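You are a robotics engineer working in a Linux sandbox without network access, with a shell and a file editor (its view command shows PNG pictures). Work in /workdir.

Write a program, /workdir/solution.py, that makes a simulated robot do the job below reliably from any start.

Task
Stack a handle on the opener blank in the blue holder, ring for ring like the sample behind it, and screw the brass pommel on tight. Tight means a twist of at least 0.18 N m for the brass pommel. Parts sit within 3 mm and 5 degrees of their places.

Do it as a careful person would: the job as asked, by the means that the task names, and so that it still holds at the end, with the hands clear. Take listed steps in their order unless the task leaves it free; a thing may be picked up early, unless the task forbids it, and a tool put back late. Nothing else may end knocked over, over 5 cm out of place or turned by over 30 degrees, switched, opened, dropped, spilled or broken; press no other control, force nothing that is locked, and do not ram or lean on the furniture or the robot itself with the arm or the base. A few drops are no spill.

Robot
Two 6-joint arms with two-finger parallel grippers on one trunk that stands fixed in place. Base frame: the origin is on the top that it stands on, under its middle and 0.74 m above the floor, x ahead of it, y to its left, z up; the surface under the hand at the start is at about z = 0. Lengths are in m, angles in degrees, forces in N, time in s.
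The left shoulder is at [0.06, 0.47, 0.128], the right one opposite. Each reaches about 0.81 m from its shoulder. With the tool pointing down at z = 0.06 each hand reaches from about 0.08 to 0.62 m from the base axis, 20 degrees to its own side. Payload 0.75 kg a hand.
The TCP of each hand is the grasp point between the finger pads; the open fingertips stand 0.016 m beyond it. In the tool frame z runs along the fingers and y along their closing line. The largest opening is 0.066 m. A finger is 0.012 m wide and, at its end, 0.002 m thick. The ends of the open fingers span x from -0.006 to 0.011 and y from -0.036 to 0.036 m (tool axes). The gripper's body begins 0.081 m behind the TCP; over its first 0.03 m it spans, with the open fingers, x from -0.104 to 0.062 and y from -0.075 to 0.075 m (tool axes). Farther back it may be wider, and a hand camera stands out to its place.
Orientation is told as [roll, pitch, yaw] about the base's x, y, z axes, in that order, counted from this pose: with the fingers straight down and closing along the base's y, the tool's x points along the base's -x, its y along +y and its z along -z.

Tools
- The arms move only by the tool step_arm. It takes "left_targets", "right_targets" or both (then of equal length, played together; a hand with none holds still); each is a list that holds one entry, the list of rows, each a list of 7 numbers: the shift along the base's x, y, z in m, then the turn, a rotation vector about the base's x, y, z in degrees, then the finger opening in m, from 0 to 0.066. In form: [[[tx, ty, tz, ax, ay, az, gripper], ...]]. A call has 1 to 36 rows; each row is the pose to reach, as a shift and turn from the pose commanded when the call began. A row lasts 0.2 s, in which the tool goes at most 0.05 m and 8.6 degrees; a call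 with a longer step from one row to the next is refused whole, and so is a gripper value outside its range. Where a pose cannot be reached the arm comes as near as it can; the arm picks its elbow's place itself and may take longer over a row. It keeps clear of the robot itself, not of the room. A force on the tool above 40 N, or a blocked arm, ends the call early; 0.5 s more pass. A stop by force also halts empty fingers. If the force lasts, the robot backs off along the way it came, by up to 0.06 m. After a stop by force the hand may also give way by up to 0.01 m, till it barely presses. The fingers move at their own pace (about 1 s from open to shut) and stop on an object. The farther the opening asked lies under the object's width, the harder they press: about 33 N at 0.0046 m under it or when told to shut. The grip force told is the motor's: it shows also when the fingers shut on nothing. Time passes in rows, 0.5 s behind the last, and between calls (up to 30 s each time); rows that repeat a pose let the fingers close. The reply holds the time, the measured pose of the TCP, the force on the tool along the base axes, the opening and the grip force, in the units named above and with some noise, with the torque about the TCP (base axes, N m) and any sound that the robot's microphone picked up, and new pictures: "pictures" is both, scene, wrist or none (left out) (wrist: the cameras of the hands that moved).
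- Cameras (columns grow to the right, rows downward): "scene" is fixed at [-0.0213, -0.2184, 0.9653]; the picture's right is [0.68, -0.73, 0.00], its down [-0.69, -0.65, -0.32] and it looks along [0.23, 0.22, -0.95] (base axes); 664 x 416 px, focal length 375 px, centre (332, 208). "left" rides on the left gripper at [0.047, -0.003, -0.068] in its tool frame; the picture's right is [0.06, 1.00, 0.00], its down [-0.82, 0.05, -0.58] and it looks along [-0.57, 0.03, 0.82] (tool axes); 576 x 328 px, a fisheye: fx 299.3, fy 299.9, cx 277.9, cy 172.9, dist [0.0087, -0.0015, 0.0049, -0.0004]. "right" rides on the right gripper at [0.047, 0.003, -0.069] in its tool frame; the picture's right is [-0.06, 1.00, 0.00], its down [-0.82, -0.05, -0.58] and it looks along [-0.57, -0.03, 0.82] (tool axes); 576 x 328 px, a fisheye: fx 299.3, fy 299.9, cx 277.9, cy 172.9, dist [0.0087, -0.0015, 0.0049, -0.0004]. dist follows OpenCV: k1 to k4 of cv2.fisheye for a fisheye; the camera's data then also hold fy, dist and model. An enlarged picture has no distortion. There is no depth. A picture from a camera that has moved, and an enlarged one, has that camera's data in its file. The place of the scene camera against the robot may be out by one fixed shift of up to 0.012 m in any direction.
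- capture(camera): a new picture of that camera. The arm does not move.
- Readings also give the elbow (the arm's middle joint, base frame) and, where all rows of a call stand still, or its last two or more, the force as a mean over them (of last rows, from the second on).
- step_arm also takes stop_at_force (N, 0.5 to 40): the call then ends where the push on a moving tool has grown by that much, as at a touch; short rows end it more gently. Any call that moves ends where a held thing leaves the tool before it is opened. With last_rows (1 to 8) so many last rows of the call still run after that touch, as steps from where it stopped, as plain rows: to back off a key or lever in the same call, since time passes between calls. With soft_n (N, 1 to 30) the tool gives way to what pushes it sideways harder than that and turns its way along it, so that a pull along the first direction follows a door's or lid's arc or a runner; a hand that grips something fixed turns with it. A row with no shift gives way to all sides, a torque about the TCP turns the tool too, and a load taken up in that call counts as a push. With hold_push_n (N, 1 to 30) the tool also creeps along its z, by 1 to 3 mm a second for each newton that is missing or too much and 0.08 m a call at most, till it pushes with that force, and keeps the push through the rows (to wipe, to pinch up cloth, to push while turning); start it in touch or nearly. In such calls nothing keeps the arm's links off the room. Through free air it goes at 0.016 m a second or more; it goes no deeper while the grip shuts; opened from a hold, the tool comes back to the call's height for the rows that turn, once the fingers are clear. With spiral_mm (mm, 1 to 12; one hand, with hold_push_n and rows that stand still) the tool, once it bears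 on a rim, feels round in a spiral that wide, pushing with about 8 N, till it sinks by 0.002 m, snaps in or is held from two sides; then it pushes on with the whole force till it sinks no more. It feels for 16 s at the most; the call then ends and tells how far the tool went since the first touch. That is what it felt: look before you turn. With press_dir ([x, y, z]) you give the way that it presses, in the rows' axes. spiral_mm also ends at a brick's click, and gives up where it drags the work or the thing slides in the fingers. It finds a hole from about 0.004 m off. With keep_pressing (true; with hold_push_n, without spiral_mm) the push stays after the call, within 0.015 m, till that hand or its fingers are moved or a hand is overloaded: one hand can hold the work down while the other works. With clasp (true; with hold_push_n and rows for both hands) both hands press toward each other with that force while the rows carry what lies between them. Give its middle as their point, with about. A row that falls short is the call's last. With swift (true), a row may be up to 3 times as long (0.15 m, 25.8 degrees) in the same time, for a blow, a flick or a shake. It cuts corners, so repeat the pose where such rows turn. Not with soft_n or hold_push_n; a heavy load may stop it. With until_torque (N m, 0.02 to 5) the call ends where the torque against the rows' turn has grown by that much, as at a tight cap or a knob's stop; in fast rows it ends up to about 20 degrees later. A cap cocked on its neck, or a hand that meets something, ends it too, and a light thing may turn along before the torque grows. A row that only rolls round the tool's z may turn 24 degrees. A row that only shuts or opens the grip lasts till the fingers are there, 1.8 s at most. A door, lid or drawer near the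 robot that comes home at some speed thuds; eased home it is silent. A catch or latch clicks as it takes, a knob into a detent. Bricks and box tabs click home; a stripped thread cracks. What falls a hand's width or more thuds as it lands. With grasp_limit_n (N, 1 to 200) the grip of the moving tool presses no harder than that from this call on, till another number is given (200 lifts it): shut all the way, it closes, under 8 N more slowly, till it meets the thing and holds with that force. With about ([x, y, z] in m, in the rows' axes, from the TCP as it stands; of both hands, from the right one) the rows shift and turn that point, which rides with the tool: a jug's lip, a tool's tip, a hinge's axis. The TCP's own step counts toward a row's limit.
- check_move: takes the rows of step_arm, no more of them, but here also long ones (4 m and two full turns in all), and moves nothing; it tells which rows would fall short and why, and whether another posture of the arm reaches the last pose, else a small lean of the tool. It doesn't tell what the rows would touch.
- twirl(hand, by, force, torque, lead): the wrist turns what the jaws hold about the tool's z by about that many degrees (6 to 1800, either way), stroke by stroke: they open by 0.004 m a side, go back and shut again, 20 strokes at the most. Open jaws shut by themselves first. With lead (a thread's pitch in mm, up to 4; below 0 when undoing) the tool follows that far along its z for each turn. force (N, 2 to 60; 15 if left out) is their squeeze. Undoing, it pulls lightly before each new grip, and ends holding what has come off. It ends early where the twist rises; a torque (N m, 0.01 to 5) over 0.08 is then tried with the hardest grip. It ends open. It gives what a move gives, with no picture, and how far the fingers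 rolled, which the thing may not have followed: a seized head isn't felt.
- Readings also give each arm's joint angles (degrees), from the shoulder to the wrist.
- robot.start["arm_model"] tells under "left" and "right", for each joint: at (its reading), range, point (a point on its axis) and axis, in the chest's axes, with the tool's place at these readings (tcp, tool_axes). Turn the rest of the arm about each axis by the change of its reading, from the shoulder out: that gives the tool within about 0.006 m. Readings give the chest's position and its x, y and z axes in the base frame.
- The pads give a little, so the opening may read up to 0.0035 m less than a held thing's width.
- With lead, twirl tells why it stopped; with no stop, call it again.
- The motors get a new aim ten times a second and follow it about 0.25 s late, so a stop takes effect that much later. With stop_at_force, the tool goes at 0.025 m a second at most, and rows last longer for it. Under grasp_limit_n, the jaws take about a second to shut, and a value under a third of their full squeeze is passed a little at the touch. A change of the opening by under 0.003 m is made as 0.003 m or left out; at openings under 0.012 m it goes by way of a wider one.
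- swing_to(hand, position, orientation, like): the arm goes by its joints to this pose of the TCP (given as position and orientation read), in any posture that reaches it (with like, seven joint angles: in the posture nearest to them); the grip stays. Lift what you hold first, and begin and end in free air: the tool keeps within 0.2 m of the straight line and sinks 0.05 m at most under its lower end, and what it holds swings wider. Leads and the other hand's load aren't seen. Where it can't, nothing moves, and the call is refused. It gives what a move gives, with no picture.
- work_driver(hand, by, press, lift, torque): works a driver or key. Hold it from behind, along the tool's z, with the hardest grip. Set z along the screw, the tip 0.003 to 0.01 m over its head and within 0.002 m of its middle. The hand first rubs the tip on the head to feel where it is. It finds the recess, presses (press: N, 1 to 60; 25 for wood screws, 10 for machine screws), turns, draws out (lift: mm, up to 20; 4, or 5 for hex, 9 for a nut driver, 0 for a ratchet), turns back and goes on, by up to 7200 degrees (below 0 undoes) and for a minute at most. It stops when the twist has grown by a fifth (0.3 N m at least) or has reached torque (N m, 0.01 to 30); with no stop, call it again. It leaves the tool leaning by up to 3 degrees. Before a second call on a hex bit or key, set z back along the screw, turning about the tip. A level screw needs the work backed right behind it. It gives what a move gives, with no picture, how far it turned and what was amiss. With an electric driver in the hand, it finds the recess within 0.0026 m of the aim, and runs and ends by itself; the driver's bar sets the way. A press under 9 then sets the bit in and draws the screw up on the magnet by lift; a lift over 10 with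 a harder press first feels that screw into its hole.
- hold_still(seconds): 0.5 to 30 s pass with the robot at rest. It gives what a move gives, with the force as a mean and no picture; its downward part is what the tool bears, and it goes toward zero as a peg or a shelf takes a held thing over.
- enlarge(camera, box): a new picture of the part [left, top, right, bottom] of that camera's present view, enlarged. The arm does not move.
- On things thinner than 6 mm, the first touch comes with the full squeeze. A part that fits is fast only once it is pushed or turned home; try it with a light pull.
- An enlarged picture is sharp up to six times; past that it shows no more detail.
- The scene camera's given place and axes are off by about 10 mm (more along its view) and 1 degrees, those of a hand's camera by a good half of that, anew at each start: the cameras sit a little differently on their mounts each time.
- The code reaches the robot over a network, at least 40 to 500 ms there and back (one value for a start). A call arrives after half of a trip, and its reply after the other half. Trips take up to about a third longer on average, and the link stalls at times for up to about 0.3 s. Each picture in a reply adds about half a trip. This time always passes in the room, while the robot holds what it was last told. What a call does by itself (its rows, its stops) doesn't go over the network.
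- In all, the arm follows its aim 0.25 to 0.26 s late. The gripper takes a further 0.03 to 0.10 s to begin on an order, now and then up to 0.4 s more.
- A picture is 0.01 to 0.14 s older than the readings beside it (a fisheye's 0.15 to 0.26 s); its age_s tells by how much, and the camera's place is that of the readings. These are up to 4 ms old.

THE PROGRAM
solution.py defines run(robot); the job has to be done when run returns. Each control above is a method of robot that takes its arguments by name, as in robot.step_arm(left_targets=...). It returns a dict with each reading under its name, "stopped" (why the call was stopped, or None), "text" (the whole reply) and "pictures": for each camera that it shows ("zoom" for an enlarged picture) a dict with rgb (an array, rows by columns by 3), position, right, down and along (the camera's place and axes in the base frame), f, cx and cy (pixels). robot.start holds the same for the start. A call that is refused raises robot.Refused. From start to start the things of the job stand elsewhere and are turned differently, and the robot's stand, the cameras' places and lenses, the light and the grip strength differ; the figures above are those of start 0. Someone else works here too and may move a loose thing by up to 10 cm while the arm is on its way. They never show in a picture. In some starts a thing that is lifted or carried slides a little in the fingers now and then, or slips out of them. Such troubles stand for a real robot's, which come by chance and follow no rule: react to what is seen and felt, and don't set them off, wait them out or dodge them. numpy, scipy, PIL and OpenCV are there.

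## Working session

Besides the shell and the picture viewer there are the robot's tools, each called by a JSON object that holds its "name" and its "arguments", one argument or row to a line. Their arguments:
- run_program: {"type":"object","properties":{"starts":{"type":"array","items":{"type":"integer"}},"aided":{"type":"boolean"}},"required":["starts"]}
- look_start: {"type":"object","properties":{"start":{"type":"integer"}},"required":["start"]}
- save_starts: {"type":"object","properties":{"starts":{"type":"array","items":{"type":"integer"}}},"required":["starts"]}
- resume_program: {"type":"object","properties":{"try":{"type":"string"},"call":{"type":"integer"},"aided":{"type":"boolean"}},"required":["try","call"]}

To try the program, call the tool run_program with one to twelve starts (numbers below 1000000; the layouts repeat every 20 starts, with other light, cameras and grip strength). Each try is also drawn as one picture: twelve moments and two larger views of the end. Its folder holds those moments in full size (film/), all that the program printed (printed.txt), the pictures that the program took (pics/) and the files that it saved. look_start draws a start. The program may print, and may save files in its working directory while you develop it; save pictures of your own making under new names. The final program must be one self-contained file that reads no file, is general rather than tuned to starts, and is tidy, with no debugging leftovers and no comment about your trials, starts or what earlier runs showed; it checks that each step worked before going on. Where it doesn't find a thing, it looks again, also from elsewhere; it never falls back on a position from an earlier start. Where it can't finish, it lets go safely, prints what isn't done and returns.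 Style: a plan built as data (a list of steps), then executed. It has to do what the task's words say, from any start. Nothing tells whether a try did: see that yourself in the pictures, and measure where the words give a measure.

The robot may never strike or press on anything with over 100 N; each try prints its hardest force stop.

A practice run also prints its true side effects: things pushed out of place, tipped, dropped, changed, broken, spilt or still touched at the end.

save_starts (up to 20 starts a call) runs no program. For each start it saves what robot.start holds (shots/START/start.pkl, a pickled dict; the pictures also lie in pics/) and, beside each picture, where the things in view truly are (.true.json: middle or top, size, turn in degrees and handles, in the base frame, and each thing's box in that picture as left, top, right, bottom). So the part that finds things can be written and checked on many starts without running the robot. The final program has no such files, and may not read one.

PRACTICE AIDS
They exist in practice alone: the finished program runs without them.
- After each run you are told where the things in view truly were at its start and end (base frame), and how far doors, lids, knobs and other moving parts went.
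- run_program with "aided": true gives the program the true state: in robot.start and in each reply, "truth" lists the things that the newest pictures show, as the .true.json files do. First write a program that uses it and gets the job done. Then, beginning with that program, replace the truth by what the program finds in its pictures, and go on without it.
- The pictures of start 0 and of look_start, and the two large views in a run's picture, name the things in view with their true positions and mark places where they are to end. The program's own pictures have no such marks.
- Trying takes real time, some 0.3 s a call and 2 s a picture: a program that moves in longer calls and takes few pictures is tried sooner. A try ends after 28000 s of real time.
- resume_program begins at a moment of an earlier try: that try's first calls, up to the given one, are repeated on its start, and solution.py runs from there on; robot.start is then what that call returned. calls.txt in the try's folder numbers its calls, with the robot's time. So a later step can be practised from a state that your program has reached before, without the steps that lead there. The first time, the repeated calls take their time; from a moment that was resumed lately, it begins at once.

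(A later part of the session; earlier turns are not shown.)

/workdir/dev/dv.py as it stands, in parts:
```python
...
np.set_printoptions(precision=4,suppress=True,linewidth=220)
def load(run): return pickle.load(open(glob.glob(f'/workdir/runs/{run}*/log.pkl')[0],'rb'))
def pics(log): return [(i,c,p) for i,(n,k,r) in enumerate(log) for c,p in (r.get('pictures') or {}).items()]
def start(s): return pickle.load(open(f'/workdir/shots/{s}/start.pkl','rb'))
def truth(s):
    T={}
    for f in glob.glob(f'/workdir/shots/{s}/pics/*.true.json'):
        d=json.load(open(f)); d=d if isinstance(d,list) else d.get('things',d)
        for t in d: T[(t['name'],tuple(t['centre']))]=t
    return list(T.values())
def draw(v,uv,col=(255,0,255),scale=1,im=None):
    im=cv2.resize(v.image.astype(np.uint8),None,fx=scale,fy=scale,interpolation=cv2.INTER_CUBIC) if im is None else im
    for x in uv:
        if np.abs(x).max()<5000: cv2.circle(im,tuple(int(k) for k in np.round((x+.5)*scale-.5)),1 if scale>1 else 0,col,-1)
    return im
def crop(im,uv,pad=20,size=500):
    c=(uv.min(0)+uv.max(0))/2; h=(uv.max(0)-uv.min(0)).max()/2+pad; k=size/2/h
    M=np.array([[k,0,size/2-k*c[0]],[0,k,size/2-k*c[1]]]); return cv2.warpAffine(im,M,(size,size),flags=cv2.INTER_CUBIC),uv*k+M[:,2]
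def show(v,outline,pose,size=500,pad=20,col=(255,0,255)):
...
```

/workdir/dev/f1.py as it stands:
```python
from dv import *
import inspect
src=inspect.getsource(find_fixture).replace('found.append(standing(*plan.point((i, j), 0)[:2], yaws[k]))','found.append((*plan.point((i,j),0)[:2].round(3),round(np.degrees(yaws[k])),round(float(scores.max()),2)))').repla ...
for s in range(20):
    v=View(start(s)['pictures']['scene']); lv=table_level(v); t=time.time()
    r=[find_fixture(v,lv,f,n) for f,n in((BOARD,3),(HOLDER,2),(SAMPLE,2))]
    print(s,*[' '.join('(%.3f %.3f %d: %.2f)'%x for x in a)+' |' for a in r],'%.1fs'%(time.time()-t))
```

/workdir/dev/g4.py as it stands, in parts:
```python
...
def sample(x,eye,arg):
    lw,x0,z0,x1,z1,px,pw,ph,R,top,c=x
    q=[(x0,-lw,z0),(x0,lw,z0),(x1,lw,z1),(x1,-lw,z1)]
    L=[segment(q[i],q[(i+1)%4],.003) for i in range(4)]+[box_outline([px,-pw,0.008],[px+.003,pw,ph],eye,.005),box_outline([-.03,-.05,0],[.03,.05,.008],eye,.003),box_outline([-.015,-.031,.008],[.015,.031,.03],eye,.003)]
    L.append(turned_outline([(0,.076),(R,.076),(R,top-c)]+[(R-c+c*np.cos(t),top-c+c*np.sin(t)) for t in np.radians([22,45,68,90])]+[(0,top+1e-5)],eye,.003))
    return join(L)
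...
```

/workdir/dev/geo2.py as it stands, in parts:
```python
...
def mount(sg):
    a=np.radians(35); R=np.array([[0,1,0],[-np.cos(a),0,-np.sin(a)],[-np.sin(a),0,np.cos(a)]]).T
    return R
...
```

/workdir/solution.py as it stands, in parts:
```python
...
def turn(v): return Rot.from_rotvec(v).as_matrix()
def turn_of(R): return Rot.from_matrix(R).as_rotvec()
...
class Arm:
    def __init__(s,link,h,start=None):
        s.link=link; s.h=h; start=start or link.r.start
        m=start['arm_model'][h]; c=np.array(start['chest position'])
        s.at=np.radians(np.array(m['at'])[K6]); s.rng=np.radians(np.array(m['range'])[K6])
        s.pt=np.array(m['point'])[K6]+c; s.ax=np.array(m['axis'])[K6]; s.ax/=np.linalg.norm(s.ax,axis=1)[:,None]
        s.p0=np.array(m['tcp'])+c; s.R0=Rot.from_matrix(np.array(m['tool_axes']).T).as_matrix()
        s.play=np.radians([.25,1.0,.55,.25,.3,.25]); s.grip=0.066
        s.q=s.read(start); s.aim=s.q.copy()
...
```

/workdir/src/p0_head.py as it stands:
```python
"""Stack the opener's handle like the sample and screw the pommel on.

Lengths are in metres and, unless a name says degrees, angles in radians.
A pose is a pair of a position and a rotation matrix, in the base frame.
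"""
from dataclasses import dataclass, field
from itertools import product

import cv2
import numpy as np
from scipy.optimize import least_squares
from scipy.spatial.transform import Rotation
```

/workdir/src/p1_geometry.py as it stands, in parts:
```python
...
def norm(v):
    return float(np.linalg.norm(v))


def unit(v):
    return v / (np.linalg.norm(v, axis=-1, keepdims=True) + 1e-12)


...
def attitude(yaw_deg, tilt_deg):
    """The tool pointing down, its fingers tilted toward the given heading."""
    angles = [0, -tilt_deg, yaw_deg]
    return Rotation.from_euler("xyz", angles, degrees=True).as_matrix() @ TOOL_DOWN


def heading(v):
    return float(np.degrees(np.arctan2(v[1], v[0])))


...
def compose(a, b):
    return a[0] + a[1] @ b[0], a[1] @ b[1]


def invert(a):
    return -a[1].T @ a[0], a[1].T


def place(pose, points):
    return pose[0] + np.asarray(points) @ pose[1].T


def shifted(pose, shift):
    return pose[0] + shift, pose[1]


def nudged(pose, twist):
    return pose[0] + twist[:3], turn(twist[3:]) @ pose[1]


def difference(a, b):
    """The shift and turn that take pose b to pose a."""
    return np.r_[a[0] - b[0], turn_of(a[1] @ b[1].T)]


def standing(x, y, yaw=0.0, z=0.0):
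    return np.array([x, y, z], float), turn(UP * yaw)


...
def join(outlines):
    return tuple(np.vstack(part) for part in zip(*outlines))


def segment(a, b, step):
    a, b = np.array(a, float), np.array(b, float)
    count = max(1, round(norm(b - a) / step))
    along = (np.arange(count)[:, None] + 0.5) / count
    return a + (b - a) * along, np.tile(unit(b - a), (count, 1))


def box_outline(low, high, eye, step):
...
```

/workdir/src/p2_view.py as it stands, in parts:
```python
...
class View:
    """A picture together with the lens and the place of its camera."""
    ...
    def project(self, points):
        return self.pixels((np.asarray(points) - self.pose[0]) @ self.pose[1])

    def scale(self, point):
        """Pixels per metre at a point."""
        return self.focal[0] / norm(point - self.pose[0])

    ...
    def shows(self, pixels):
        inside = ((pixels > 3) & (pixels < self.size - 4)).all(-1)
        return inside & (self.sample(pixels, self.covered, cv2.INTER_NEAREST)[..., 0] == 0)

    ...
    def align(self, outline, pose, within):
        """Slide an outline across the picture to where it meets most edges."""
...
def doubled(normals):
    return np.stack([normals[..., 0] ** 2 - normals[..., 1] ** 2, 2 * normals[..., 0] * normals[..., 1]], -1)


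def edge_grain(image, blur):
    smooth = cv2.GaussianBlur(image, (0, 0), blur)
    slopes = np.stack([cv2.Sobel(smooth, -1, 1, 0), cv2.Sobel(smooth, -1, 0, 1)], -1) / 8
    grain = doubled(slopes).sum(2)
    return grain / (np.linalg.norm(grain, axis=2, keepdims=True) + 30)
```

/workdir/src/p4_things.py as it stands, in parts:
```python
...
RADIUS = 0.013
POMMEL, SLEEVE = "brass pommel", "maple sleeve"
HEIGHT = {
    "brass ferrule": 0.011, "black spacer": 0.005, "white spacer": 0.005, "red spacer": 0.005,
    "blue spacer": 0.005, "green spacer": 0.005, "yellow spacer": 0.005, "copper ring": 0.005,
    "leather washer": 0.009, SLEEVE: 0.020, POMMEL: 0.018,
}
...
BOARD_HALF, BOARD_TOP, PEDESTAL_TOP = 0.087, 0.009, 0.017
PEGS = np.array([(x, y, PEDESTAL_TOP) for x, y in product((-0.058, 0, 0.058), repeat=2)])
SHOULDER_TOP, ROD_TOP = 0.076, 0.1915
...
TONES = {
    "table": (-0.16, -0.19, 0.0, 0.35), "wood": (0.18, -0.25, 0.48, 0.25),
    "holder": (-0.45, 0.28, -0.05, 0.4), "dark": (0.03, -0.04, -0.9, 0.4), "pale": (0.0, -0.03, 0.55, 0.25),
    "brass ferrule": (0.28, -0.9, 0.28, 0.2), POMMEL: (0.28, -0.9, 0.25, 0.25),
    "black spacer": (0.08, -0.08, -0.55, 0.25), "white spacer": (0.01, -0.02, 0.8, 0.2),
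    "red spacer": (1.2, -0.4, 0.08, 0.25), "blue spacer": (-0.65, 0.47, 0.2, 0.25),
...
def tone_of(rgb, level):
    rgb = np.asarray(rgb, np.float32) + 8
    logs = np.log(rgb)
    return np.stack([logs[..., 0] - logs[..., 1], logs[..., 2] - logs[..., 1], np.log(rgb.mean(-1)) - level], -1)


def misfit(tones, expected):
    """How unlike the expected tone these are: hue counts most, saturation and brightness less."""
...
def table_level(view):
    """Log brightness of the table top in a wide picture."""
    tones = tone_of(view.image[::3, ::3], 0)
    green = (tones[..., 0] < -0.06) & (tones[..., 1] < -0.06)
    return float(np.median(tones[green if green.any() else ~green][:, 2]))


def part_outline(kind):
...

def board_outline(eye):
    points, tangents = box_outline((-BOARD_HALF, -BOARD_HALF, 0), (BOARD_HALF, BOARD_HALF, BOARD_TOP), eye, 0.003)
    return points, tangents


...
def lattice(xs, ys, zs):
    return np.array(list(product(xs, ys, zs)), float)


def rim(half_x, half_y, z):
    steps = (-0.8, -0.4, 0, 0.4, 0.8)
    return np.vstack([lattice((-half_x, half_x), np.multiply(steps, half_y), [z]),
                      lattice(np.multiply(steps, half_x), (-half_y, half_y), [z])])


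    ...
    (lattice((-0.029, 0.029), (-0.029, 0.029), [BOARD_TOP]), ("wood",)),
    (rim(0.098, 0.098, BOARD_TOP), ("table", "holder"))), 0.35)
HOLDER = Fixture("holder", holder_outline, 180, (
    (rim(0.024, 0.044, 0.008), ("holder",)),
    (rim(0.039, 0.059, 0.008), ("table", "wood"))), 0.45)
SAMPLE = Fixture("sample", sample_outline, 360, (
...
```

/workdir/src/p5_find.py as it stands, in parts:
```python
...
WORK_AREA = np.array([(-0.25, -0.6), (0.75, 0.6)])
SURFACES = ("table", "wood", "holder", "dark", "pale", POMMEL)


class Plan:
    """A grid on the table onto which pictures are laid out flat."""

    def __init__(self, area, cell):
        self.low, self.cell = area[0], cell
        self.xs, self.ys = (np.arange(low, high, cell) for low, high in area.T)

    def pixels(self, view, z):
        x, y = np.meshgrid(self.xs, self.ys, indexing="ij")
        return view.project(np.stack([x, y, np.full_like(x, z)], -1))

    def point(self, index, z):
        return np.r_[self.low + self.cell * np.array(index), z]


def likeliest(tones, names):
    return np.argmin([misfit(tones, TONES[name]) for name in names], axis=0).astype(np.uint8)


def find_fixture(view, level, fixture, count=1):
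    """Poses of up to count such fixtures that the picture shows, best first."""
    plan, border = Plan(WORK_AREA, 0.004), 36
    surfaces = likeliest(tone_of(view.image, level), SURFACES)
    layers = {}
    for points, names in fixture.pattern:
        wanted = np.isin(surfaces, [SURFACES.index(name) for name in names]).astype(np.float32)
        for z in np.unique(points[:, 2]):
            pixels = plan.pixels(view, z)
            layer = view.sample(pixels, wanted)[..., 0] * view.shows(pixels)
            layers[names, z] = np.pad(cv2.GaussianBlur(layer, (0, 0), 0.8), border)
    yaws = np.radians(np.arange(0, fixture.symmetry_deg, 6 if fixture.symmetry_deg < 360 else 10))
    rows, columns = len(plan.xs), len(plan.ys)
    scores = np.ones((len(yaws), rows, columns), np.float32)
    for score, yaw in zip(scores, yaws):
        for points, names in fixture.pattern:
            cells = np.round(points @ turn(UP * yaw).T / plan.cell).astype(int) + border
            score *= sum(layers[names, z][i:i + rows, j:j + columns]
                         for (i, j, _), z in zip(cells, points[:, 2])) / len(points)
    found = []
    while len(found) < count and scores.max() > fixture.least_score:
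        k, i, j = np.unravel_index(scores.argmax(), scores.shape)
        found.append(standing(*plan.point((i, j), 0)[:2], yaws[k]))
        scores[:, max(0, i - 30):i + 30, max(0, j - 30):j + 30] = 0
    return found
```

View /workdir/tmp/a.png

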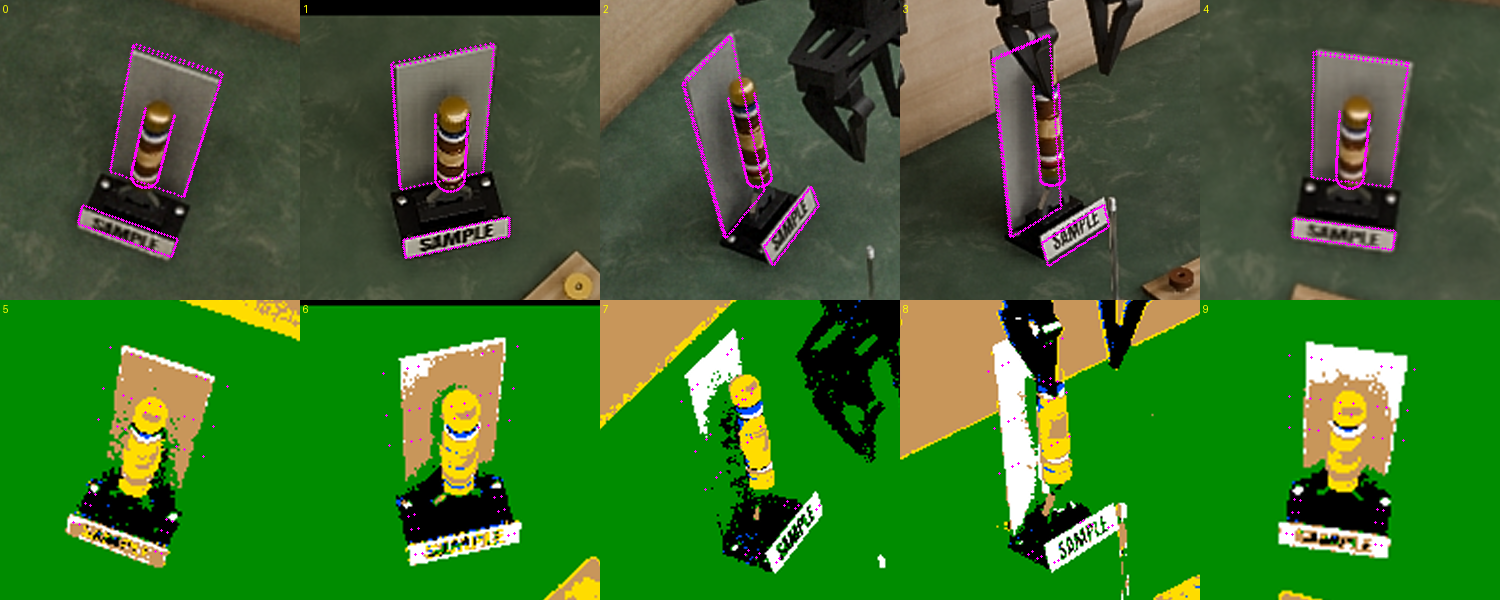

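```bash
cd /workdir/src; df -h /workdir | tail -1; python3 - <<'E'
s=open('p4_things.py').read()
s=s.replace('''"holder": (-0.45, 0.28, -0.05, 0.4), "dark": (0.03, -0.04, -0.9, 0.4), "pale": (0.0, -0.03, 0.55, 0.25),''','''"holder": (-0.38, 0.26, 0.0, 0.4), "pole": (-0.06, 0.11, -0.2, 0.5),
    "dark": (0.05, -0.08, -1.2, 0.4), "pale": (0.03, -0.08, 0.45, 0.4),''')
s=s.replace('''(rim(0.098, 0.098, BOARD_TOP), ("table", "holder"))), 0.35)''','''(rim(0.098, 0.098, BOARD_TOP), ("table", "holder", "pale"))), 0.35)''')
s=s.replace('''(rim(0.039, 0.059, 0.008), ("table", "wood"))), 0.45)''','''(rim(0.039, 0.059, 0.008), ("table", "wood", "pale"))), 0.45)''')
s=s.replace('''def board_outline(eye):
    points, tangents = box_outline((-BOARD_HALF, -BOARD_HALF, 0), (BOARD_HALF, BOARD_HALF, BOARD_TOP), eye, 0.003)
    return points, tangents
''','''def board_outline(eye):
    return box_outline((-BOARD_HALF, -BOARD_HALF, 0), (BOARD_HALF, BOARD_HALF, BOARD_TOP), eye, 0.003)
''')
open('p4_things.py','w').write(s)
s=open('p5_find.py').read()
s=s.replace('''SURFACES = ("table", "wood", "holder", "dark", "pale", POMMEL)''','''SURFACES = ("table", "wood", "holder", "pole", "dark", "pale", POMMEL)''')
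s=s.replace('''class Plan:''','''class Grid:''').replace('Plan(WORK','Grid(WORK').replace('plan, border','grid, border').replace('plan.','grid.')
s=s.replace('''    return np.argmin([misfit(tones, TONES[name]) for name in names], axis=0).astype(np.uint8)''','''    """Which of the named tones each pixel has; a vivid tone, being wide, needs more proof."""
    return np.argmin([misfit(tones, TONES[name]) + 4 * norm(TONES[name][:2]) for name in names], axis=0)''')
open('p5_find.py','w').write(s)
E
cat > p3_kin.py <<'E'

# ---------------------------------------------------------------- the arm's linkage

JOINTS = [0, 1, 3, 4, 5, 6]
FLANGE = turn([0, -np.pi / 2, 0]) @ TOOL_DOWN


@dataclass(frozen=True)
class Linkage:
    """Closed-form kinematics of one arm. Each method takes one case or rows of them."""
    shoulder: np.ndarray
    upper: float
    fore: float
    hand: float
    bend: float
    offsets: np.ndarray

    @classmethod
    def from_model(cls, model, chest):
        points = np.array(model["point"])[JOINTS]
        upper = points[2] - points[1]
        lean = np.arctan2(upper @ np.cross(model["axis"][1], UP), upper[2])
        return cls(points[1] + chest, norm(upper), norm(points[4] - points[2]),
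                   norm(model["tcp"] - points[4]), lean - np.radians(model["at"][1]), np.zeros(6))

    def frames(self, q):
        """The elbow, the wrist and the tool's attitude."""
        q = q + self.offsets
        lean, pitch = q[..., 1:2] + self.bend, q[..., 1:2] + q[..., 2:3] - np.pi / 2
        out = np.stack([np.cos(q[..., 0]), np.sin(q[..., 0]), 0 * q[..., 0]], -1)
        elbow = self.shoulder + self.upper * (np.sin(lean) * out + np.cos(lean) * UP)
        wrist = elbow + self.fore * (np.cos(pitch) * out - np.sin(pitch) * UP)
        forearm = Rotation.from_euler("ZY", np.concatenate([q[..., :1], pitch], -1))
        return elbow, wrist, (forearm * Rotation.from_euler("XYX", q[..., 3:])).as_matrix() @ FLANGE

    def forward(self, q):
        _, wrist, axes = self.frames(q)
        return wrist + self.hand * axes[..., 2], axes

    def inverse(self, pose):
        """Joint angles for a pose; out of reach, the elbow is straight."""
        position, axes = pose
        wrist = position - self.hand * axes[..., 2] - self.shoulder
        out, up = np.hypot(wrist[..., 0], wrist[..., 1]), wrist[..., 2]
        span = np.hypot(out, up)
        spread = (self.upper ** 2 + span ** 2 - self.fore ** 2) / (2 * self.upper * span)
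        lean = np.arctan2(out, up) - np.arccos(np.clip(spread, -1, 1))
        pitch = np.arctan2(self.upper * np.cos(lean) - up, out - self.upper * np.sin(lean))
        base, lift = np.arctan2(wrist[..., 1], wrist[..., 0]), lean - self.bend
        forearm = Rotation.from_euler("ZY", np.stack([base, pitch], -1))
        hand = (forearm.inv() * Rotation.from_matrix(axes @ FLANGE.T)).as_euler("XYX")
        return np.concatenate([np.stack([base, lift, pitch + np.pi / 2 - lift], -1), hand], -1) - self.offsets

    def jacobian(self, q, point):
        """How a point of the tool shifts and turns with each joint."""
        positions, axes = self.forward(q + 1e-6 * np.eye(7, 6, -1))
        positions = positions + axes @ point
        return np.c_[positions[1:] - positions[0], turn_of(axes[1:] @ axes[0].T)].T / 1e-6

E
cat > p6_arm.py <<'E'

# ---------------------------------------------------------------- the arm

class Setback(Exception):
    """A step went wrong in a way that another attempt may mend."""


WIDE_OPEN = 0.066
FINGERTIP = 0.0158
COMFORT = np.radians([(-165, 165), (-95, 64), (27, 168), (-150, 150), (10, 121), (-165, 165)])


def finger_section(back):
    """A finger's extent this far behind its tip: least x, most x and thickness."""
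    return -0.0016 - 0.113 * back, 0.0092 + 0.197 * back, 0.002 + 0.42 * back


def finger_points(gap, side):
    points = []
    for back in (0, 0.006, 0.014, 0.024, 0.036, 0.05, 0.066):
        low, high, thick = finger_section(back)
        points.append(lattice(np.linspace(low, high, 3), side * (gap / 2 + np.array([0, thick])), [FINGERTIP - back]))
    return np.vstack(points)


def finger_outline(gap):
    lines = []
    for side in (-1, 1):
        near, far = (np.array([x, side * gap / 2, FINGERTIP]) for x in finger_section(0)[1::-1])
        lines += [segment(near, near + [0.0059, side * 0.0133, -0.03], 0.0015), segment(near, far, 0.001),
                  segment(far, far + [-0.0034, 0, -0.03], 0.0015)]
    return lambda eye: join(lines)


# Balls (x, y, z, radius) in the tool's frame round the rail, the cameras and the wrist.
GRIPPER_BALLS = np.array(
    [(x, y, -0.1, 0.024) for x in (-0.012, 0.012) for y in np.linspace(-0.056, 0.056, 5)]
    + [(0.048, 0, -0.078, 0.018), (0.045, 0, -0.1, 0.02), (-0.05, 0, -0.108, 0.03), (-0.08, 0, -0.108, 0.03),
       (-0.095, 0, -0.135, 0.032), (-0.05, 0, -0.15, 0.032)]
    + [(0, 0, z, 0.043) for z in (-0.14, -0.17, -0.2)])


class Arm:
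    """One arm with its camera. It learns how far it truly stands from its readings."""

    # Joint offsets, shoulder shift, link lengths, and the camera's shift and turn.
    ERROR_SPREAD = np.r_[np.radians([1.5] * 6), [0.003] * 3, [0.002] * 2, [0.0005] * 3, np.radians([0.3] * 3)]

    def __init__(self, robot, side):
        self.robot, self.side = robot, side
        model = robot.start["arm_model"][side]
        self.told = self.linkage = Linkage.from_model(model, np.array(robot.start["chest position"]))
        axes, points = np.array(model["axis"])[JOINTS], np.array(model["point"])[JOINTS]
        self.senses = np.sign([axes[0, 2], 1, 1, axes[3] @ (points[4] - points[2]), 1, axes[5] @ model["tool_axes"][2]])
        self.lead = np.zeros(6)
        self.opening = WIDE_OPEN
        self.load = None
        self.read(robot.start)
        self.lens = View(robot.start["pictures"][side])
        self.level = table_level(self.lens)
        self.mount = self.seat = compose(invert(self.told.forward(self.q)), self.lens.pose)
        self.home = self.told.inverse((self.told.shoulder + [0.22, 0, 0.18], TOOL_DOWN))

    def read(self, reply):
        q = np.radians(reply[f"{self.side}_joint angles"])[JOINTS] * self.senses
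        rest = reply[f"{self.side}_position"] - self.told.forward(q)[0]
        self.q = q + np.linalg.pinv(self.told.jacobian(q, ORIGIN[0])[:3]) @ rest
        self.gap = reply[f"{self.side}_finger_gap"]

    def with_errors(self, errors):
        told = self.told
        return (replace(told, offsets=errors[:6], shoulder=told.shoulder + errors[6:9],
                        upper=told.upper + errors[9], fore=told.fore + errors[10]),
                nudged(self.seat, errors[11:]))

    def seat_camera(self, view):
        """Find the camera's true place on the gripper from the open fingers in its picture."""
        view.pose, fingers = self.mount, finger_outline(self.gap)
        starts = [view.align(fingers, shifted(ORIGIN, depth * self.mount[1][:, 2]), 0.018)[0]
                  for depth in np.arange(-0.016, 0.017, 0.004)]
        best = max((view.fit(fingers, pose, [0.01] * 3 + [0.005] * 3) for pose in starts), key=lambda fit: fit.support)
        if best.support < 0.5:
            return False
        self.mount = self.seat = compose(invert(best.pose), self.mount)
        return True

    @property
    def tool(self):
        return self.linkage.forward(self.q)

    @property
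    def camera(self):
        return compose(self.tool, self.mount)

    def bearing(self, point):
        return heading(point - self.linkage.shoulder)

    @staticmethod
    def can_take(q):
        return ((q > COMFORT[:, 0]) & (q < COMFORT[:, 1])).all(-1)

    def body(self, q, gap, load=None):
        """Balls that make up the arm at these joint angles: their centres and radii."""
        fingers = np.vstack([finger_points(gap, side) for side in (-1, 1)])
        balls = np.vstack([np.c_[fingers, np.zeros(len(fingers))], GRIPPER_BALLS,
                           *([] if load is None else [np.r_[load.pose[0], 0.016]])])
        elbow, wrist, axes = self.linkage.frames(np.atleast_2d(q))
        hand = wrist[:, None] + (balls[:, :3] + self.linkage.hand * UP) @ axes.transpose(0, 2, 1)
        links = elbow[:, None] + np.linspace(0, 0.8, 5)[:, None] * (wrist - elbow)[:, None]
        return np.concatenate([hand, links], 1), np.r_[balls[:, 3], [0.05] * 5]

    def look(self, point, half_width):
        """An enlarged picture round a point, this many camera pixels to each side."""
        self.lens.pose = self.camera
        centre = np.clip(self.lens.project(point), half_width, self.lens.size - half_width)
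        box = [int(edge) for edge in (*(centre - half_width), *(centre + half_width))]
        return self.view(self.robot.enlarge(camera=self.side, box=box)["pictures"]["zoom"])

    def view(self, picture):
        view = View(picture, self.camera)
        for side in (-1, 1):
            view.cover(place(self.tool, finger_points(self.gap, side)[:36]), 0)
        return view

    def slack(self, q):
        """How far each joint's friction lets it trail its aim."""
        reach = norm((self.told.frames(q)[1] - self.told.shoulder)[:2])
        return np.radians([0.19, 0.5 + 1.25 * reach, 0.48, 0.14, 0.21, 0.14])

    def play(self, path, hold=0):
        """Go through these joint angles, a row each, aiming past them by the friction's slack."""
        path = [*path, *[path[-1]] * hold]
        while path:
            aim = self.told.forward(self.q + self.lead)
            q, lead, rows = self.q, self.lead, [np.zeros(6)]
            while path and len(rows) < 33:
                slack, target = self.slack(path[0]), path.pop(0)
                q, lead = target, np.clip(lead + (target - q) * slack / np.radians(0.05), -slack, slack)
                row = difference(self.told.forward(q + lead), aim)
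                step = row - rows[-1]
                pieces = int(max(norm(step[:3]) / 0.048, norm(step[3:]) / np.radians(8.3))) + 1
                rows += list(np.linspace(rows[-1], row, pieces + 1)[1:])
            targets = [[*map(float, row[:3]), *map(float, np.degrees(row[3:])), self.opening] for row in rows[1:]]
            before = self.q
            self.take(self.robot.step_arm(**{f"{self.side}_targets": [targets]}))
            sliding = (np.abs(self.q - before) > np.radians(0.12)) & (np.abs(lead) > 0.99 * slack)
            self.lead = np.where(sliding, lead, np.clip(q + lead - self.q, -slack, slack))

    def take(self, reply):
        self.read(reply)
        if reply["stopped"]:
            self.lead = np.zeros(6)
            raise Setback(reply["stopped"])

    def straight(self, start, goal, step):
        """Joint angles along a straight way between two poses, without the first."""
        way = difference(goal, start)
        count = int(max(norm(way[:3]) / step, norm(way[3:]) / 0.1)) + 1
        return np.array([self.linkage.inverse(nudged(start, way * k / count)) for k in range(1, count + 1)])

    def slide(self, goal, step=0.012, hold=0):
        self.play(self.straight(self.tool, goal, step), hold)

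    def steer(self, goal, point):
        """A short step that puts a point of the tool right; it spares the stiff shoulder a small turn."""
        change = self.linkage.inverse(goal) - self.q
        if abs(change[1]) < np.radians(0.8 if change[1] * self.lead[1] <= 0 else 0.15):
            weight = np.array([1, 1, 0.5, 0.04, 0.04, 0.04])
            slope = self.linkage.jacobian(self.q, point) * weight[:, None] * [1, 0, 1, 1, 1, 1]
            wanted = np.r_[place(goal, point) - place(self.tool, point), turn_of(goal[1] @ self.tool[1].T)]
            change = np.linalg.lstsq(slope, wanted * weight, rcond=None)[0]
        self.play([self.q + change])

    def miss(self, goal, point):
        return place(self.tool, point) - place(goal, point)

    def settle(self, goal, point, sideways, upward):
        """Steer until a point of the tool is this near its goal; tell whether it is."""
        for attempt in range(5):
            miss = self.miss(goal, point)
            if norm(miss[:2]) < sideways * (1 + 0.15 * attempt) and abs(miss[2]) < upward * (1 + 0.15 * attempt):
                return True
            if attempt == 4 or norm(miss) > 0.012:
                return False
            self.steer(goal, point)

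    def jaws(self, opening):
        self.opening = opening
        self.play([self.q])

    def rows_along(self, corners):
        """Joint angles a row apart along a way with corners, easing off at both ends."""
        dense = np.vstack([np.linspace(a, b, 30, endpoint=False) for a, b in zip(corners, corners[1:])] + [corners[-1]])
        positions, axes = self.linkage.forward(dense)
        turns = np.linalg.norm(turn_of(axes[1:] @ axes[:-1].transpose(0, 2, 1)), axis=1)
        shifts = np.linalg.norm(np.diff(positions, axis=0), axis=1)
        effort = np.max([shifts / 0.04, turns / 0.125, np.abs(np.diff(dense, axis=0)).max(1) / 0.15], axis=0)
        clock = np.r_[0, np.cumsum(effort + 1e-9)]
        paces = np.r_[0.5, np.ones(max(0, int(np.ceil(clock[-1] - 1.3)))), 0.55, 0.25]
        times = np.cumsum(paces) / paces.sum() * clock[-1]
        return np.stack([np.interp(times, clock, joint) for joint in dense.T], 1)

    def lifted(self, q, height):
        """The nearest joint angles with the tool at least this high."""
        position, axes = self.linkage.forward(q)
        if position[2] >= height:
            return q
        inward = unit((self.linkage.shoulder - position) * [1, 1, 0])
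        for back in np.arange(0, 0.15, 0.015):
            raised = self.linkage.inverse((np.r_[position[:2], height] + back * inward, axes))
            if raised[2] > COMFORT[2, 0]:
                break
        return raised if self.can_take(raised) else q

E
sed -i 's/from dataclasses import dataclass, field/from dataclasses import dataclass, field, replace/' p0_head.py
cat > p7_bench.py <<'E'

# ---------------------------------------------------------------- what stands on the table

@dataclass(eq=False)
class Part:
    """A ring or the pommel: its middle and axis, and how badly each kind would explain it."""
    kind: str
    pose: tuple
    doubt: dict = field(default_factory=dict)

    @property
    def axis(self):
        return self.pose[1][:, 2]

    @property
    def top(self):
        upright = abs(self.axis[2])
        return self.pose[0][2] + HEIGHT[self.kind] / 2 * upright + RADIUS * np.sqrt(max(0, 1 - upright ** 2))


def block(pose, half_x, half_y, top, rounding=0.0, forward=0.0):
    """An obstacle that stands on the table: a box with rounded corners."""
    x, y, _ = place(pose, [forward, 0, 0])
    return x, y, np.radians(heading(pose[1][:, 0])), half_x - rounding, half_y - rounding, rounding, top


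def post(point, radius, top):
    return block(standing(*point[:2]), radius, radius, top, radius)


def corners(pose, half_x, half_y, top, forward=0.0):
    return place(pose, lattice((forward - half_x, forward + half_x), (-half_y, half_y), (0, top)))


class Bench:
    """All that is known of the things on the table."""

    def __init__(self, shoulders):
        self.shoulders = shoulders
        self.boards, self.parts, self.stacked = [], [], []
        self.holder = self.sample = self.tip = None

    @property
    def stack_top(self):
        return SHOULDER_TOP + sum(HEIGHT[kind] for kind in self.stacked)

    def supports(self, point, within):
        """Heights at which a part near this point may rest."""
        heights = set()
        for board in self.boards:
            local = place(invert(board), point)
            inside = BOARD_HALF - np.abs(local[:2]).max()
            if np.linalg.norm((PEGS - local)[:, :2], axis=1).min() < within:
                heights.add(PEDESTAL_TOP)
            if inside > -within:
                heights.add(BOARD_TOP)
            if inside > within:
                return sorted(heights)
        return sorted(heights | {0.0})

    def obstacles(self, without=None):
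        solids = [block(ORIGIN, 5, 5, 0), post(ORIGIN[0], 0.05, 0.11), block(ORIGIN, 0.1, 0.028, 1, 0.028, -0.07)]
        for shoulder in self.shoulders:
            foot = standing(*shoulder[:2])
            solids += [block(foot, 0.16, 0.105, 0.03, 0.06, -0.055), post(shoulder, 0.075, 0.16)]
        for board in self.boards:
            solids.append(block(board, BOARD_HALF, BOARD_HALF, BOARD_TOP))
            solids += [post(peg, 0.007, 0.021) for peg in place(board, PEGS)
                       if without is None or norm((peg - without.pose[0])[:2]) > 0.004]
        if self.holder is not None:
            solids += [block(self.holder, 0.03, 0.05, 0.01), block(self.holder, 0.015, 0.031, 0.03),
                       block(self.holder, 0.006, 0.022, 0.066), post(self.tip, RADIUS + 0.001, self.stack_top),
                       post(self.tip, 0.004, ROD_TOP)]
        if self.sample is not None:
            solids += [block(self.sample, 0.037, 0.05, 0.032), post(self.sample[0], 0.022, 0.203),
                       block(self.sample, 0.004, 0.04, 0.225, forward=0.032), block(self.sample, 1, 2, 2, forward=1.11)]
        for part in self.parts:
            if part is not without:
                solids.append(post(part.pose[0], RADIUS if abs(part.axis[2]) > 0.98 else 0.016, part.top))
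        return np.array(solids)

    def cover(self, view):
        """Mark what the tall things hide in a picture."""
        view.cover(corners(ORIGIN, 0.05, 0.05, 0.06), 2)
        if self.holder is not None:
            view.cover(corners(self.holder, 0.03, 0.05, 0.02), 2)
            view.cover(corners(self.holder, 0.016, 0.018, self.stack_top + 0.003), 2)
        if self.sample is not None:
            view.cover(corners(self.sample, 0.036, 0.05, 0.03), 2)
            view.cover(corners(self.sample, 0.024, 0.04, 0.225, 0.01), 2)


def clearance(body, obstacles):
    """The least distance between each set of balls and the obstacles."""
    centres, radii = body
    least = np.full(len(centres), 0.1)
    low, high = centres.min((0, 1)), centres.max((0, 1))
    for x, y, yaw, half_x, half_y, rounding, top in obstacles:
        span = np.hypot(half_x, half_y) + rounding + 0.08
        if top < low[2] - 0.08 or (np.array([x, y]) < low[:2] - span).any() or (np.array([x, y]) > high[:2] + span).any():
            continue
        dx, dy = centres[..., 0] - x, centres[..., 1] - y
        along = np.abs(dx * np.cos(yaw) + dy * np.sin(yaw)) - half_x
        across = np.abs(dy * np.cos(yaw) - dx * np.sin(yaw)) - half_y
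        distance = beyond(beyond(along, across) - rounding, centres[..., 2] - top) - radii
        least = np.minimum(least, distance.min(1))
    return least


def beyond(a, b):
    """Signed distance from a corner, given the signed distances from its two faces."""
    return np.hypot(np.maximum(a, 0), np.maximum(b, 0)) + np.minimum(np.maximum(a, b), 0)


def spot_parts(view, level, area, z):
    """Places at height z where the picture shows something round or of a part's colour."""
    grid = Grid(area, 0.001)
    pixels = grid.pixels(view, z)
    blur = max(0.3, 0.0004 * view.scale(np.r_[area.mean(0), z]))
    flat = view.sample(pixels, cv2.GaussianBlur(view.image, (0, 0), blur))
    shown = view.shows(pixels)
    offsets = np.stack(np.meshgrid(*[np.arange(-22, 23)] * 2, indexing="ij"), -1).astype(np.float32)
    distance = np.linalg.norm(offsets, axis=2)

    def mean_over(image, stamp, weight=1):
        return cv2.filter2D(image.astype(np.float32), -1, stamp * weight / stamp.sum(), borderType=cv2.BORDER_CONSTANT)

    grain, circle = edge_grain(flat, 0.9) * shown[..., None], np.exp(-0.5 * (distance - 12.7) ** 2)
    outward = doubled(unit(offsets[..., ::-1]))
    roundness = sum(mean_over(grain[..., k], circle, outward[..., k]) for k in (0, 1))
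    face, around = (np.float32((distance > low) & (distance < high)) for low, high in ((4.5, 10.5), (16, 22)))
    tones = tone_of(flat, level)
    table, wood = (misfit(tones, TONES[name]) for name in ("table", "wood"))
    colour = np.zeros_like(roundness)
    for kind in HEIGHT:
        ground = np.minimum(9, table if kind == SLEEVE else np.minimum(table, wood + 1))
        member = shown * (0.5 + 0.5 * np.tanh((ground - misfit(tones, TONES[kind])) / 2))
        colour = np.maximum(colour, mean_over(member, face) * (1 - 0.55 * mean_over(member + ~shown, around)))
    score, spots = colour + roundness, []
    while score.max() > 0.85:
        i, j = np.unravel_index(score.argmax(), score.shape)
        spots.append(grid.point((i, j), z))
        cv2.circle(score, (int(j), int(i)), 21, 0, -1)
    return spots


def face_doubt(view, level, top, axes=np.eye(3)):
    """How unlike each kind's colour the face round this point is."""
    angle = np.arange(24) * np.pi / 12
    ring = np.vstack([r * np.c_[np.cos(angle), np.sin(angle), 0 * angle] for r in (0.0065, 0.0085, 0.0105)])
    tones = tone_of(view.sample(view.project(place((top, axes), ring))), level)
    return {kind: float(np.median(misfit(tones, TONES[kind]))) for kind in HEIGHT}


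def on_sight(view, point, z):
    """The point at height z that lies in line with this one in the picture."""
    sight = point - view.pose[0]
    return view.pose[0] + sight * (z - view.pose[0][2]) / sight[2]


def identify(view, level, spot, bench):
    """Fit each likely kind of part, standing on what is there, to a spot; return the best and its fit."""
    doubt = face_doubt(view, level, spot)
    fits = {}
    for kind in sorted(doubt, key=doubt.get)[:4]:
        if doubt[kind] > min(doubt.values()) + 8:
            break
        outline, height = part_outline(kind), HEIGHT[kind]
        starts = []
        for support in (0.0, BOARD_TOP, PEDESTAL_TOP):
            middle = on_sight(view, spot, support + height - (0.007 if kind == POMMEL else 0)) * [1, 1, 0]
            if support in bench.supports(middle, 0.008):
                starts.append(view.align(outline, (middle + (support + height / 2) * UP, np.eye(3)), 0.005))
        if starts:
            pose = max(starts, key=lambda start: start[1])[0]
            fits[kind] = view.fit(outline, pose, [0.01, 0.01, 0.003, 0.02, 0.02, 0.001], (6, 4, 3, 2, 2))
    if not fits:
        return None, None
    doubt = {kind: doubt[kind] + 30 * (1 - (fits[kind].support if kind in fits else 0)) for kind in doubt}
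    kind = min(fits, key=doubt.get)
    return Part(kind, fits[kind].pose, {other: doubt[other] - doubt[kind] for other in doubt}), fits[kind]

E
cat > p8_survey.py <<'E'

# ---------------------------------------------------------------- looking round

@dataclass
class Sighting:
    """A fixture's pose in a hand camera's frame, with the weight of its six coordinates."""
    arm: Arm
    q: np.ndarray
    fixture: Fixture
    relative: tuple
    weight: np.ndarray


class Survey:
    """Moves the arms clear of what is known, looks, and keeps the bench and the arms' errors up to date."""

    def __init__(self, robot):
        self.robot = robot
        self.arms = [Arm(robot, side) for side in ("left", "right")]
        self.bench = Bench([arm.told.shoulder for arm in self.arms])
        self.scene_level = table_level(View(robot.start["pictures"]["scene"]))
        self.sightings = []
        self.errors = np.zeros((2, len(Arm.ERROR_SPREAD)))

    def travel(self, arm, goal, opening=None, hold=1):
        """Take an arm to these joint angles by the shortest way that clears everything."""
        for other in self.arms:
            if other is not arm and goal is not arm.home:
                self.park(other)
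        arm.opening = arm.opening if opening is None else opening
        obstacles, gap = self.bench.obstacles(), max(arm.gap, arm.opening)
        heights = (0, 0.08, 0.14, 0.2, 0.255, 0.29) if self.sightings else (0.3,)
        ways = [arm.rows_along([arm.q, arm.lifted(arm.q, first), arm.lifted(goal, last), goal])
                for first, last in product(heights, repeat=2)]
        best = None
        for way in sorted(ways, key=len):
            fine = np.vstack([arm.q, *(np.linspace(a, b, 4)[1:] for a, b in zip([arm.q, *way], way))])
            room = clearance(arm.body(fine, gap, arm.load), obstacles)
            gone = np.r_[0, np.cumsum(np.linalg.norm(np.diff(arm.linkage.forward(fine)[0], axis=0), axis=1))]
            wanted = np.minimum(room[0] + 0.15 * gone, room[-1] + 0.15 * (gone[-1] - gone)).clip(max=0.025)
            lack = (wanted - room).max()
            if best is None or lack < best[0]:
                best = lack, way
            if lack < 0.002:
                break
        if best[0] > 0.015:
            raise Setback(f"the {arm.side} arm has no free way")
        arm.play(best[1], hold)
        if np.abs(arm.q - goal).max() > np.radians(12):
            raise Setback(f"the {arm.side} arm fell short of its goal")

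    def park(self, arm):
        if np.abs(arm.q - arm.home).max() > np.radians(12):
            self.travel(arm, arm.home, hold=0)

    def viewpoint(self, arm, point, distance, yaws, tilts=(0, -10, 10, 20, 30)):
        """Joint angles that show a point above the open fingertips, or None."""
        obstacles = self.bench.obstacles()
        sight = arm.mount[0] + distance * arm.mount[1] @ unit(np.array([0, -0.17, 1]))
        for yaw, tilt in product(yaws, tilts):
            axes = attitude(yaw, tilt)
            q = arm.linkage.inverse((point - axes @ sight, axes))
            if arm.can_take(q) and clearance(arm.body(q, WIDE_OPEN), obstacles)[0] > 0.035:
                return q
        return None

    def nearest_arms(self, point):
        return sorted(self.arms, key=lambda arm: norm(point - arm.told.shoulder))

    def overlook(self, arm, point, distance=0.33, turned=0, half_width=150):
        """A wide picture of a point from above, or None where the arm can't show it."""
        yaws = arm.bearing(point) + turned + np.array([0, 20, -20, 45, -45])
        q = self.viewpoint(arm, point, distance, yaws)
        if q is None:
            return None
        self.travel(arm, q, WIDE_OPEN, hold=2)
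        return arm.look(point, half_width)

    def scene(self):
        for arm in self.arms:
            self.park(arm)
        return View(self.robot.capture(camera="scene")["pictures"]["scene"])

    def sight(self, arm, view, fixture, near=None):
        """Find a fixture in a hand's picture and learn the arm's errors from it; its pose, or None."""
        poses = find_fixture(view, arm.level, fixture, 2)
        poses = [pose for pose in poses if near is None or norm(pose[0] - near[0]) < 0.12]
        if not poses:
            return None
        sight = unit(poses[0][0] - view.pose[0])
        starts = [view.align(fixture.outline, nudged(poses[0], np.r_[depth * sight, 0, 0, yaw]), 0.012)
                  for depth, yaw in product((-0.016, -0.008, 0, 0.008, 0.016), (-0.05, 0, 0.05))]
        fit = max((view.fit(fixture.outline, pose, [0.01] * 3 + [0.04] * 3, (10, 8, 6, 4, 4, 3, 2, 2))
                   for pose, _ in sorted(starts, key=lambda start: -start[1])[:3]), key=lambda fit: fit.support)
        if fit.support < 0.35 or fit.seen < 0.5:
            return None
        lever = np.eye(6)
        lever[:3, 3:] = np.cross(np.eye(3), fit.pose[0] - view.pose[0]).T
        spread = (np.linalg.inv(0.1 * fit.information + np.eye(6))
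                  + lever @ np.diag(np.square([0.0007] * 3 + [0.002] * 3)) @ lever.T)
        if fixture is not HOLDER:
            spread += np.diag([1, 1, 0, 0, 0, 1])
        relative = compose(invert(view.pose), fit.pose)
        self.sightings.append(Sighting(arm, arm.q, fixture, relative, np.linalg.cholesky(np.linalg.inv(spread)).T))
        self.calibrate()
        view.pose = arm.camera
        position, axes = compose(view.pose, relative)
        return standing(*position[:2], np.radians(heading(axes[:, 0])))

    def calibrate(self):
        """Choose the arms' errors so that all fixtures stand level on the table and the holder in one place."""
        def residuals(flat):
            errors = flat.reshape(self.errors.shape)
            models = {arm: arm.with_errors(own * Arm.ERROR_SPREAD) for arm, own in zip(self.arms, errors)}
            poses = [compose(compose(models[s.arm][0].forward(s.q), models[s.arm][1]), s.relative) for s in self.sightings]
            holders = [pose for pose, s in zip(poses, self.sightings) if s.fixture is HOLDER]
            rows = [flat]
            for pose, s in zip(poses, self.sightings):
                same = holders if s.fixture is HOLDER else [pose]
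                x, y, _ = np.mean([other[0] for other in same], axis=0)
                facing = sum(other[1][:, 0] * np.sign(other[1][:, 0] @ pose[1][:, 0]) for other in same)
                rows.append(s.weight @ difference(pose, standing(x, y, np.radians(heading(facing)))))
            return np.concatenate(rows)

        solution = least_squares(residuals, self.errors.ravel(), loss="soft_l1", f_scale=2.5, max_nfev=8, ftol=1e-3)
        self.errors = solution.x.reshape(self.errors.shape)
        for arm, own in zip(self.arms, self.errors):
            arm.linkage, arm.mount = arm.with_errors(own * Arm.ERROR_SPREAD)

E
cat > ../dev/rec.py <<'E'

import pickle as _pk, time as _tm, traceback as _tb
class _Rec:
    def __init__(s,r): s._r=r; s.start=r.start; s.Refused=r.Refused; s.log=[('start',{},s._slim(r.start))]
    def _slim(s,r):
        r=dict(r); r['pictures']={c:{**{k:v for k,v in p.items() if k!='rgb'},'png':cv2.imencode('.png',p['rgb'])[1]} for c,p in (r.get('pictures') or {}).items()}; return r
    def __getattr__(s,n):
        def f(**k):
            try: r=getattr(s._r,n)(**k)
            except s.Refused as e: s.log.append((n,k,{'refused':str(e)})); raise
            s.log.append((n,k,s._slim(r))); return r
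        return f
_run=run
def run(robot):
    r=_Rec(robot)
    try: _run(r)
    except Exception: _tb.print_exc()
    finally: _pk.dump(r.log,open('log.pkl','wb'))
E
cat > ../dev/build.sh <<'E'
#!/bin/bash
# build.sh [extra files...] -> solution.py
cd /workdir; cat src/p*.py "$@" > solution.py; python3 -m py_compile solution.py && wc -l solution.py
E
chmod +x ../dev/build.sh
cd ../dev; python3 - <<'E'
s=open('dv.py').read()
s=s.replace("def load(run): return pickle.load(open(glob.glob(f'/workdir/runs/{run}*/log.pkl')[0],'rb'))","""def load(run):
    log=pickle.load(open(glob.glob(f'/workdir/runs/{run}*/log.pkl')[0],'rb'))
    for n,k,r in log:
        for p in (r.get('pictures') or {}).values():
            if 'png' in p: p['rgb']=cv2.imdecode(p.pop('png'),1)
    return log
class End(BaseException): pass
class Replay:
    class Refused(Exception): pass
    def __init__(s,log): s.log=log; s.start=log[0][2]; s.i=0
    def __getattr__(s,n):
        def f(**k):
            s.i+=1
            if s.i>=len(s.log) or s.log[s.i][0]!=n: raise End(f'{s.i} {n}')
            if 'refused' in s.log[s.i][2]: raise s.Refused(s.log[s.i][2]['refused'])
            return s.log[s.i][2]
        return f""")
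open('dv.py','w').write(s)
E
python3 f1.py
```

```text
/dev/vda        252G  1.6G   80G   2% /Traceback (most recent call last):
  File "/workdir/dev/f1.py", line 7, in <module>
    print(s,*[' '.join('(%.3f %.3f %d: %.2f)'%x for x in a)+' |' for a in r],'%.1fs'%(time.time()-t))
              ~~~~~~~~^^^^^^^^^^^^^^^^^^^^^^^^^^^^^^^^^^^^^
  File "/workdir/dev/f1.py", line 7, in <genexpr>
    print(s,*[' '.join('(%.3f %.3f %d: %.2f)'%x for x in a)+' |' for a in r],'%.1fs'%(time.time()-t))
                       ~~~~~~~~~~~~~~~~~~~~~~^~
TypeError: only length-1 arrays can be converted to Python scalars
```

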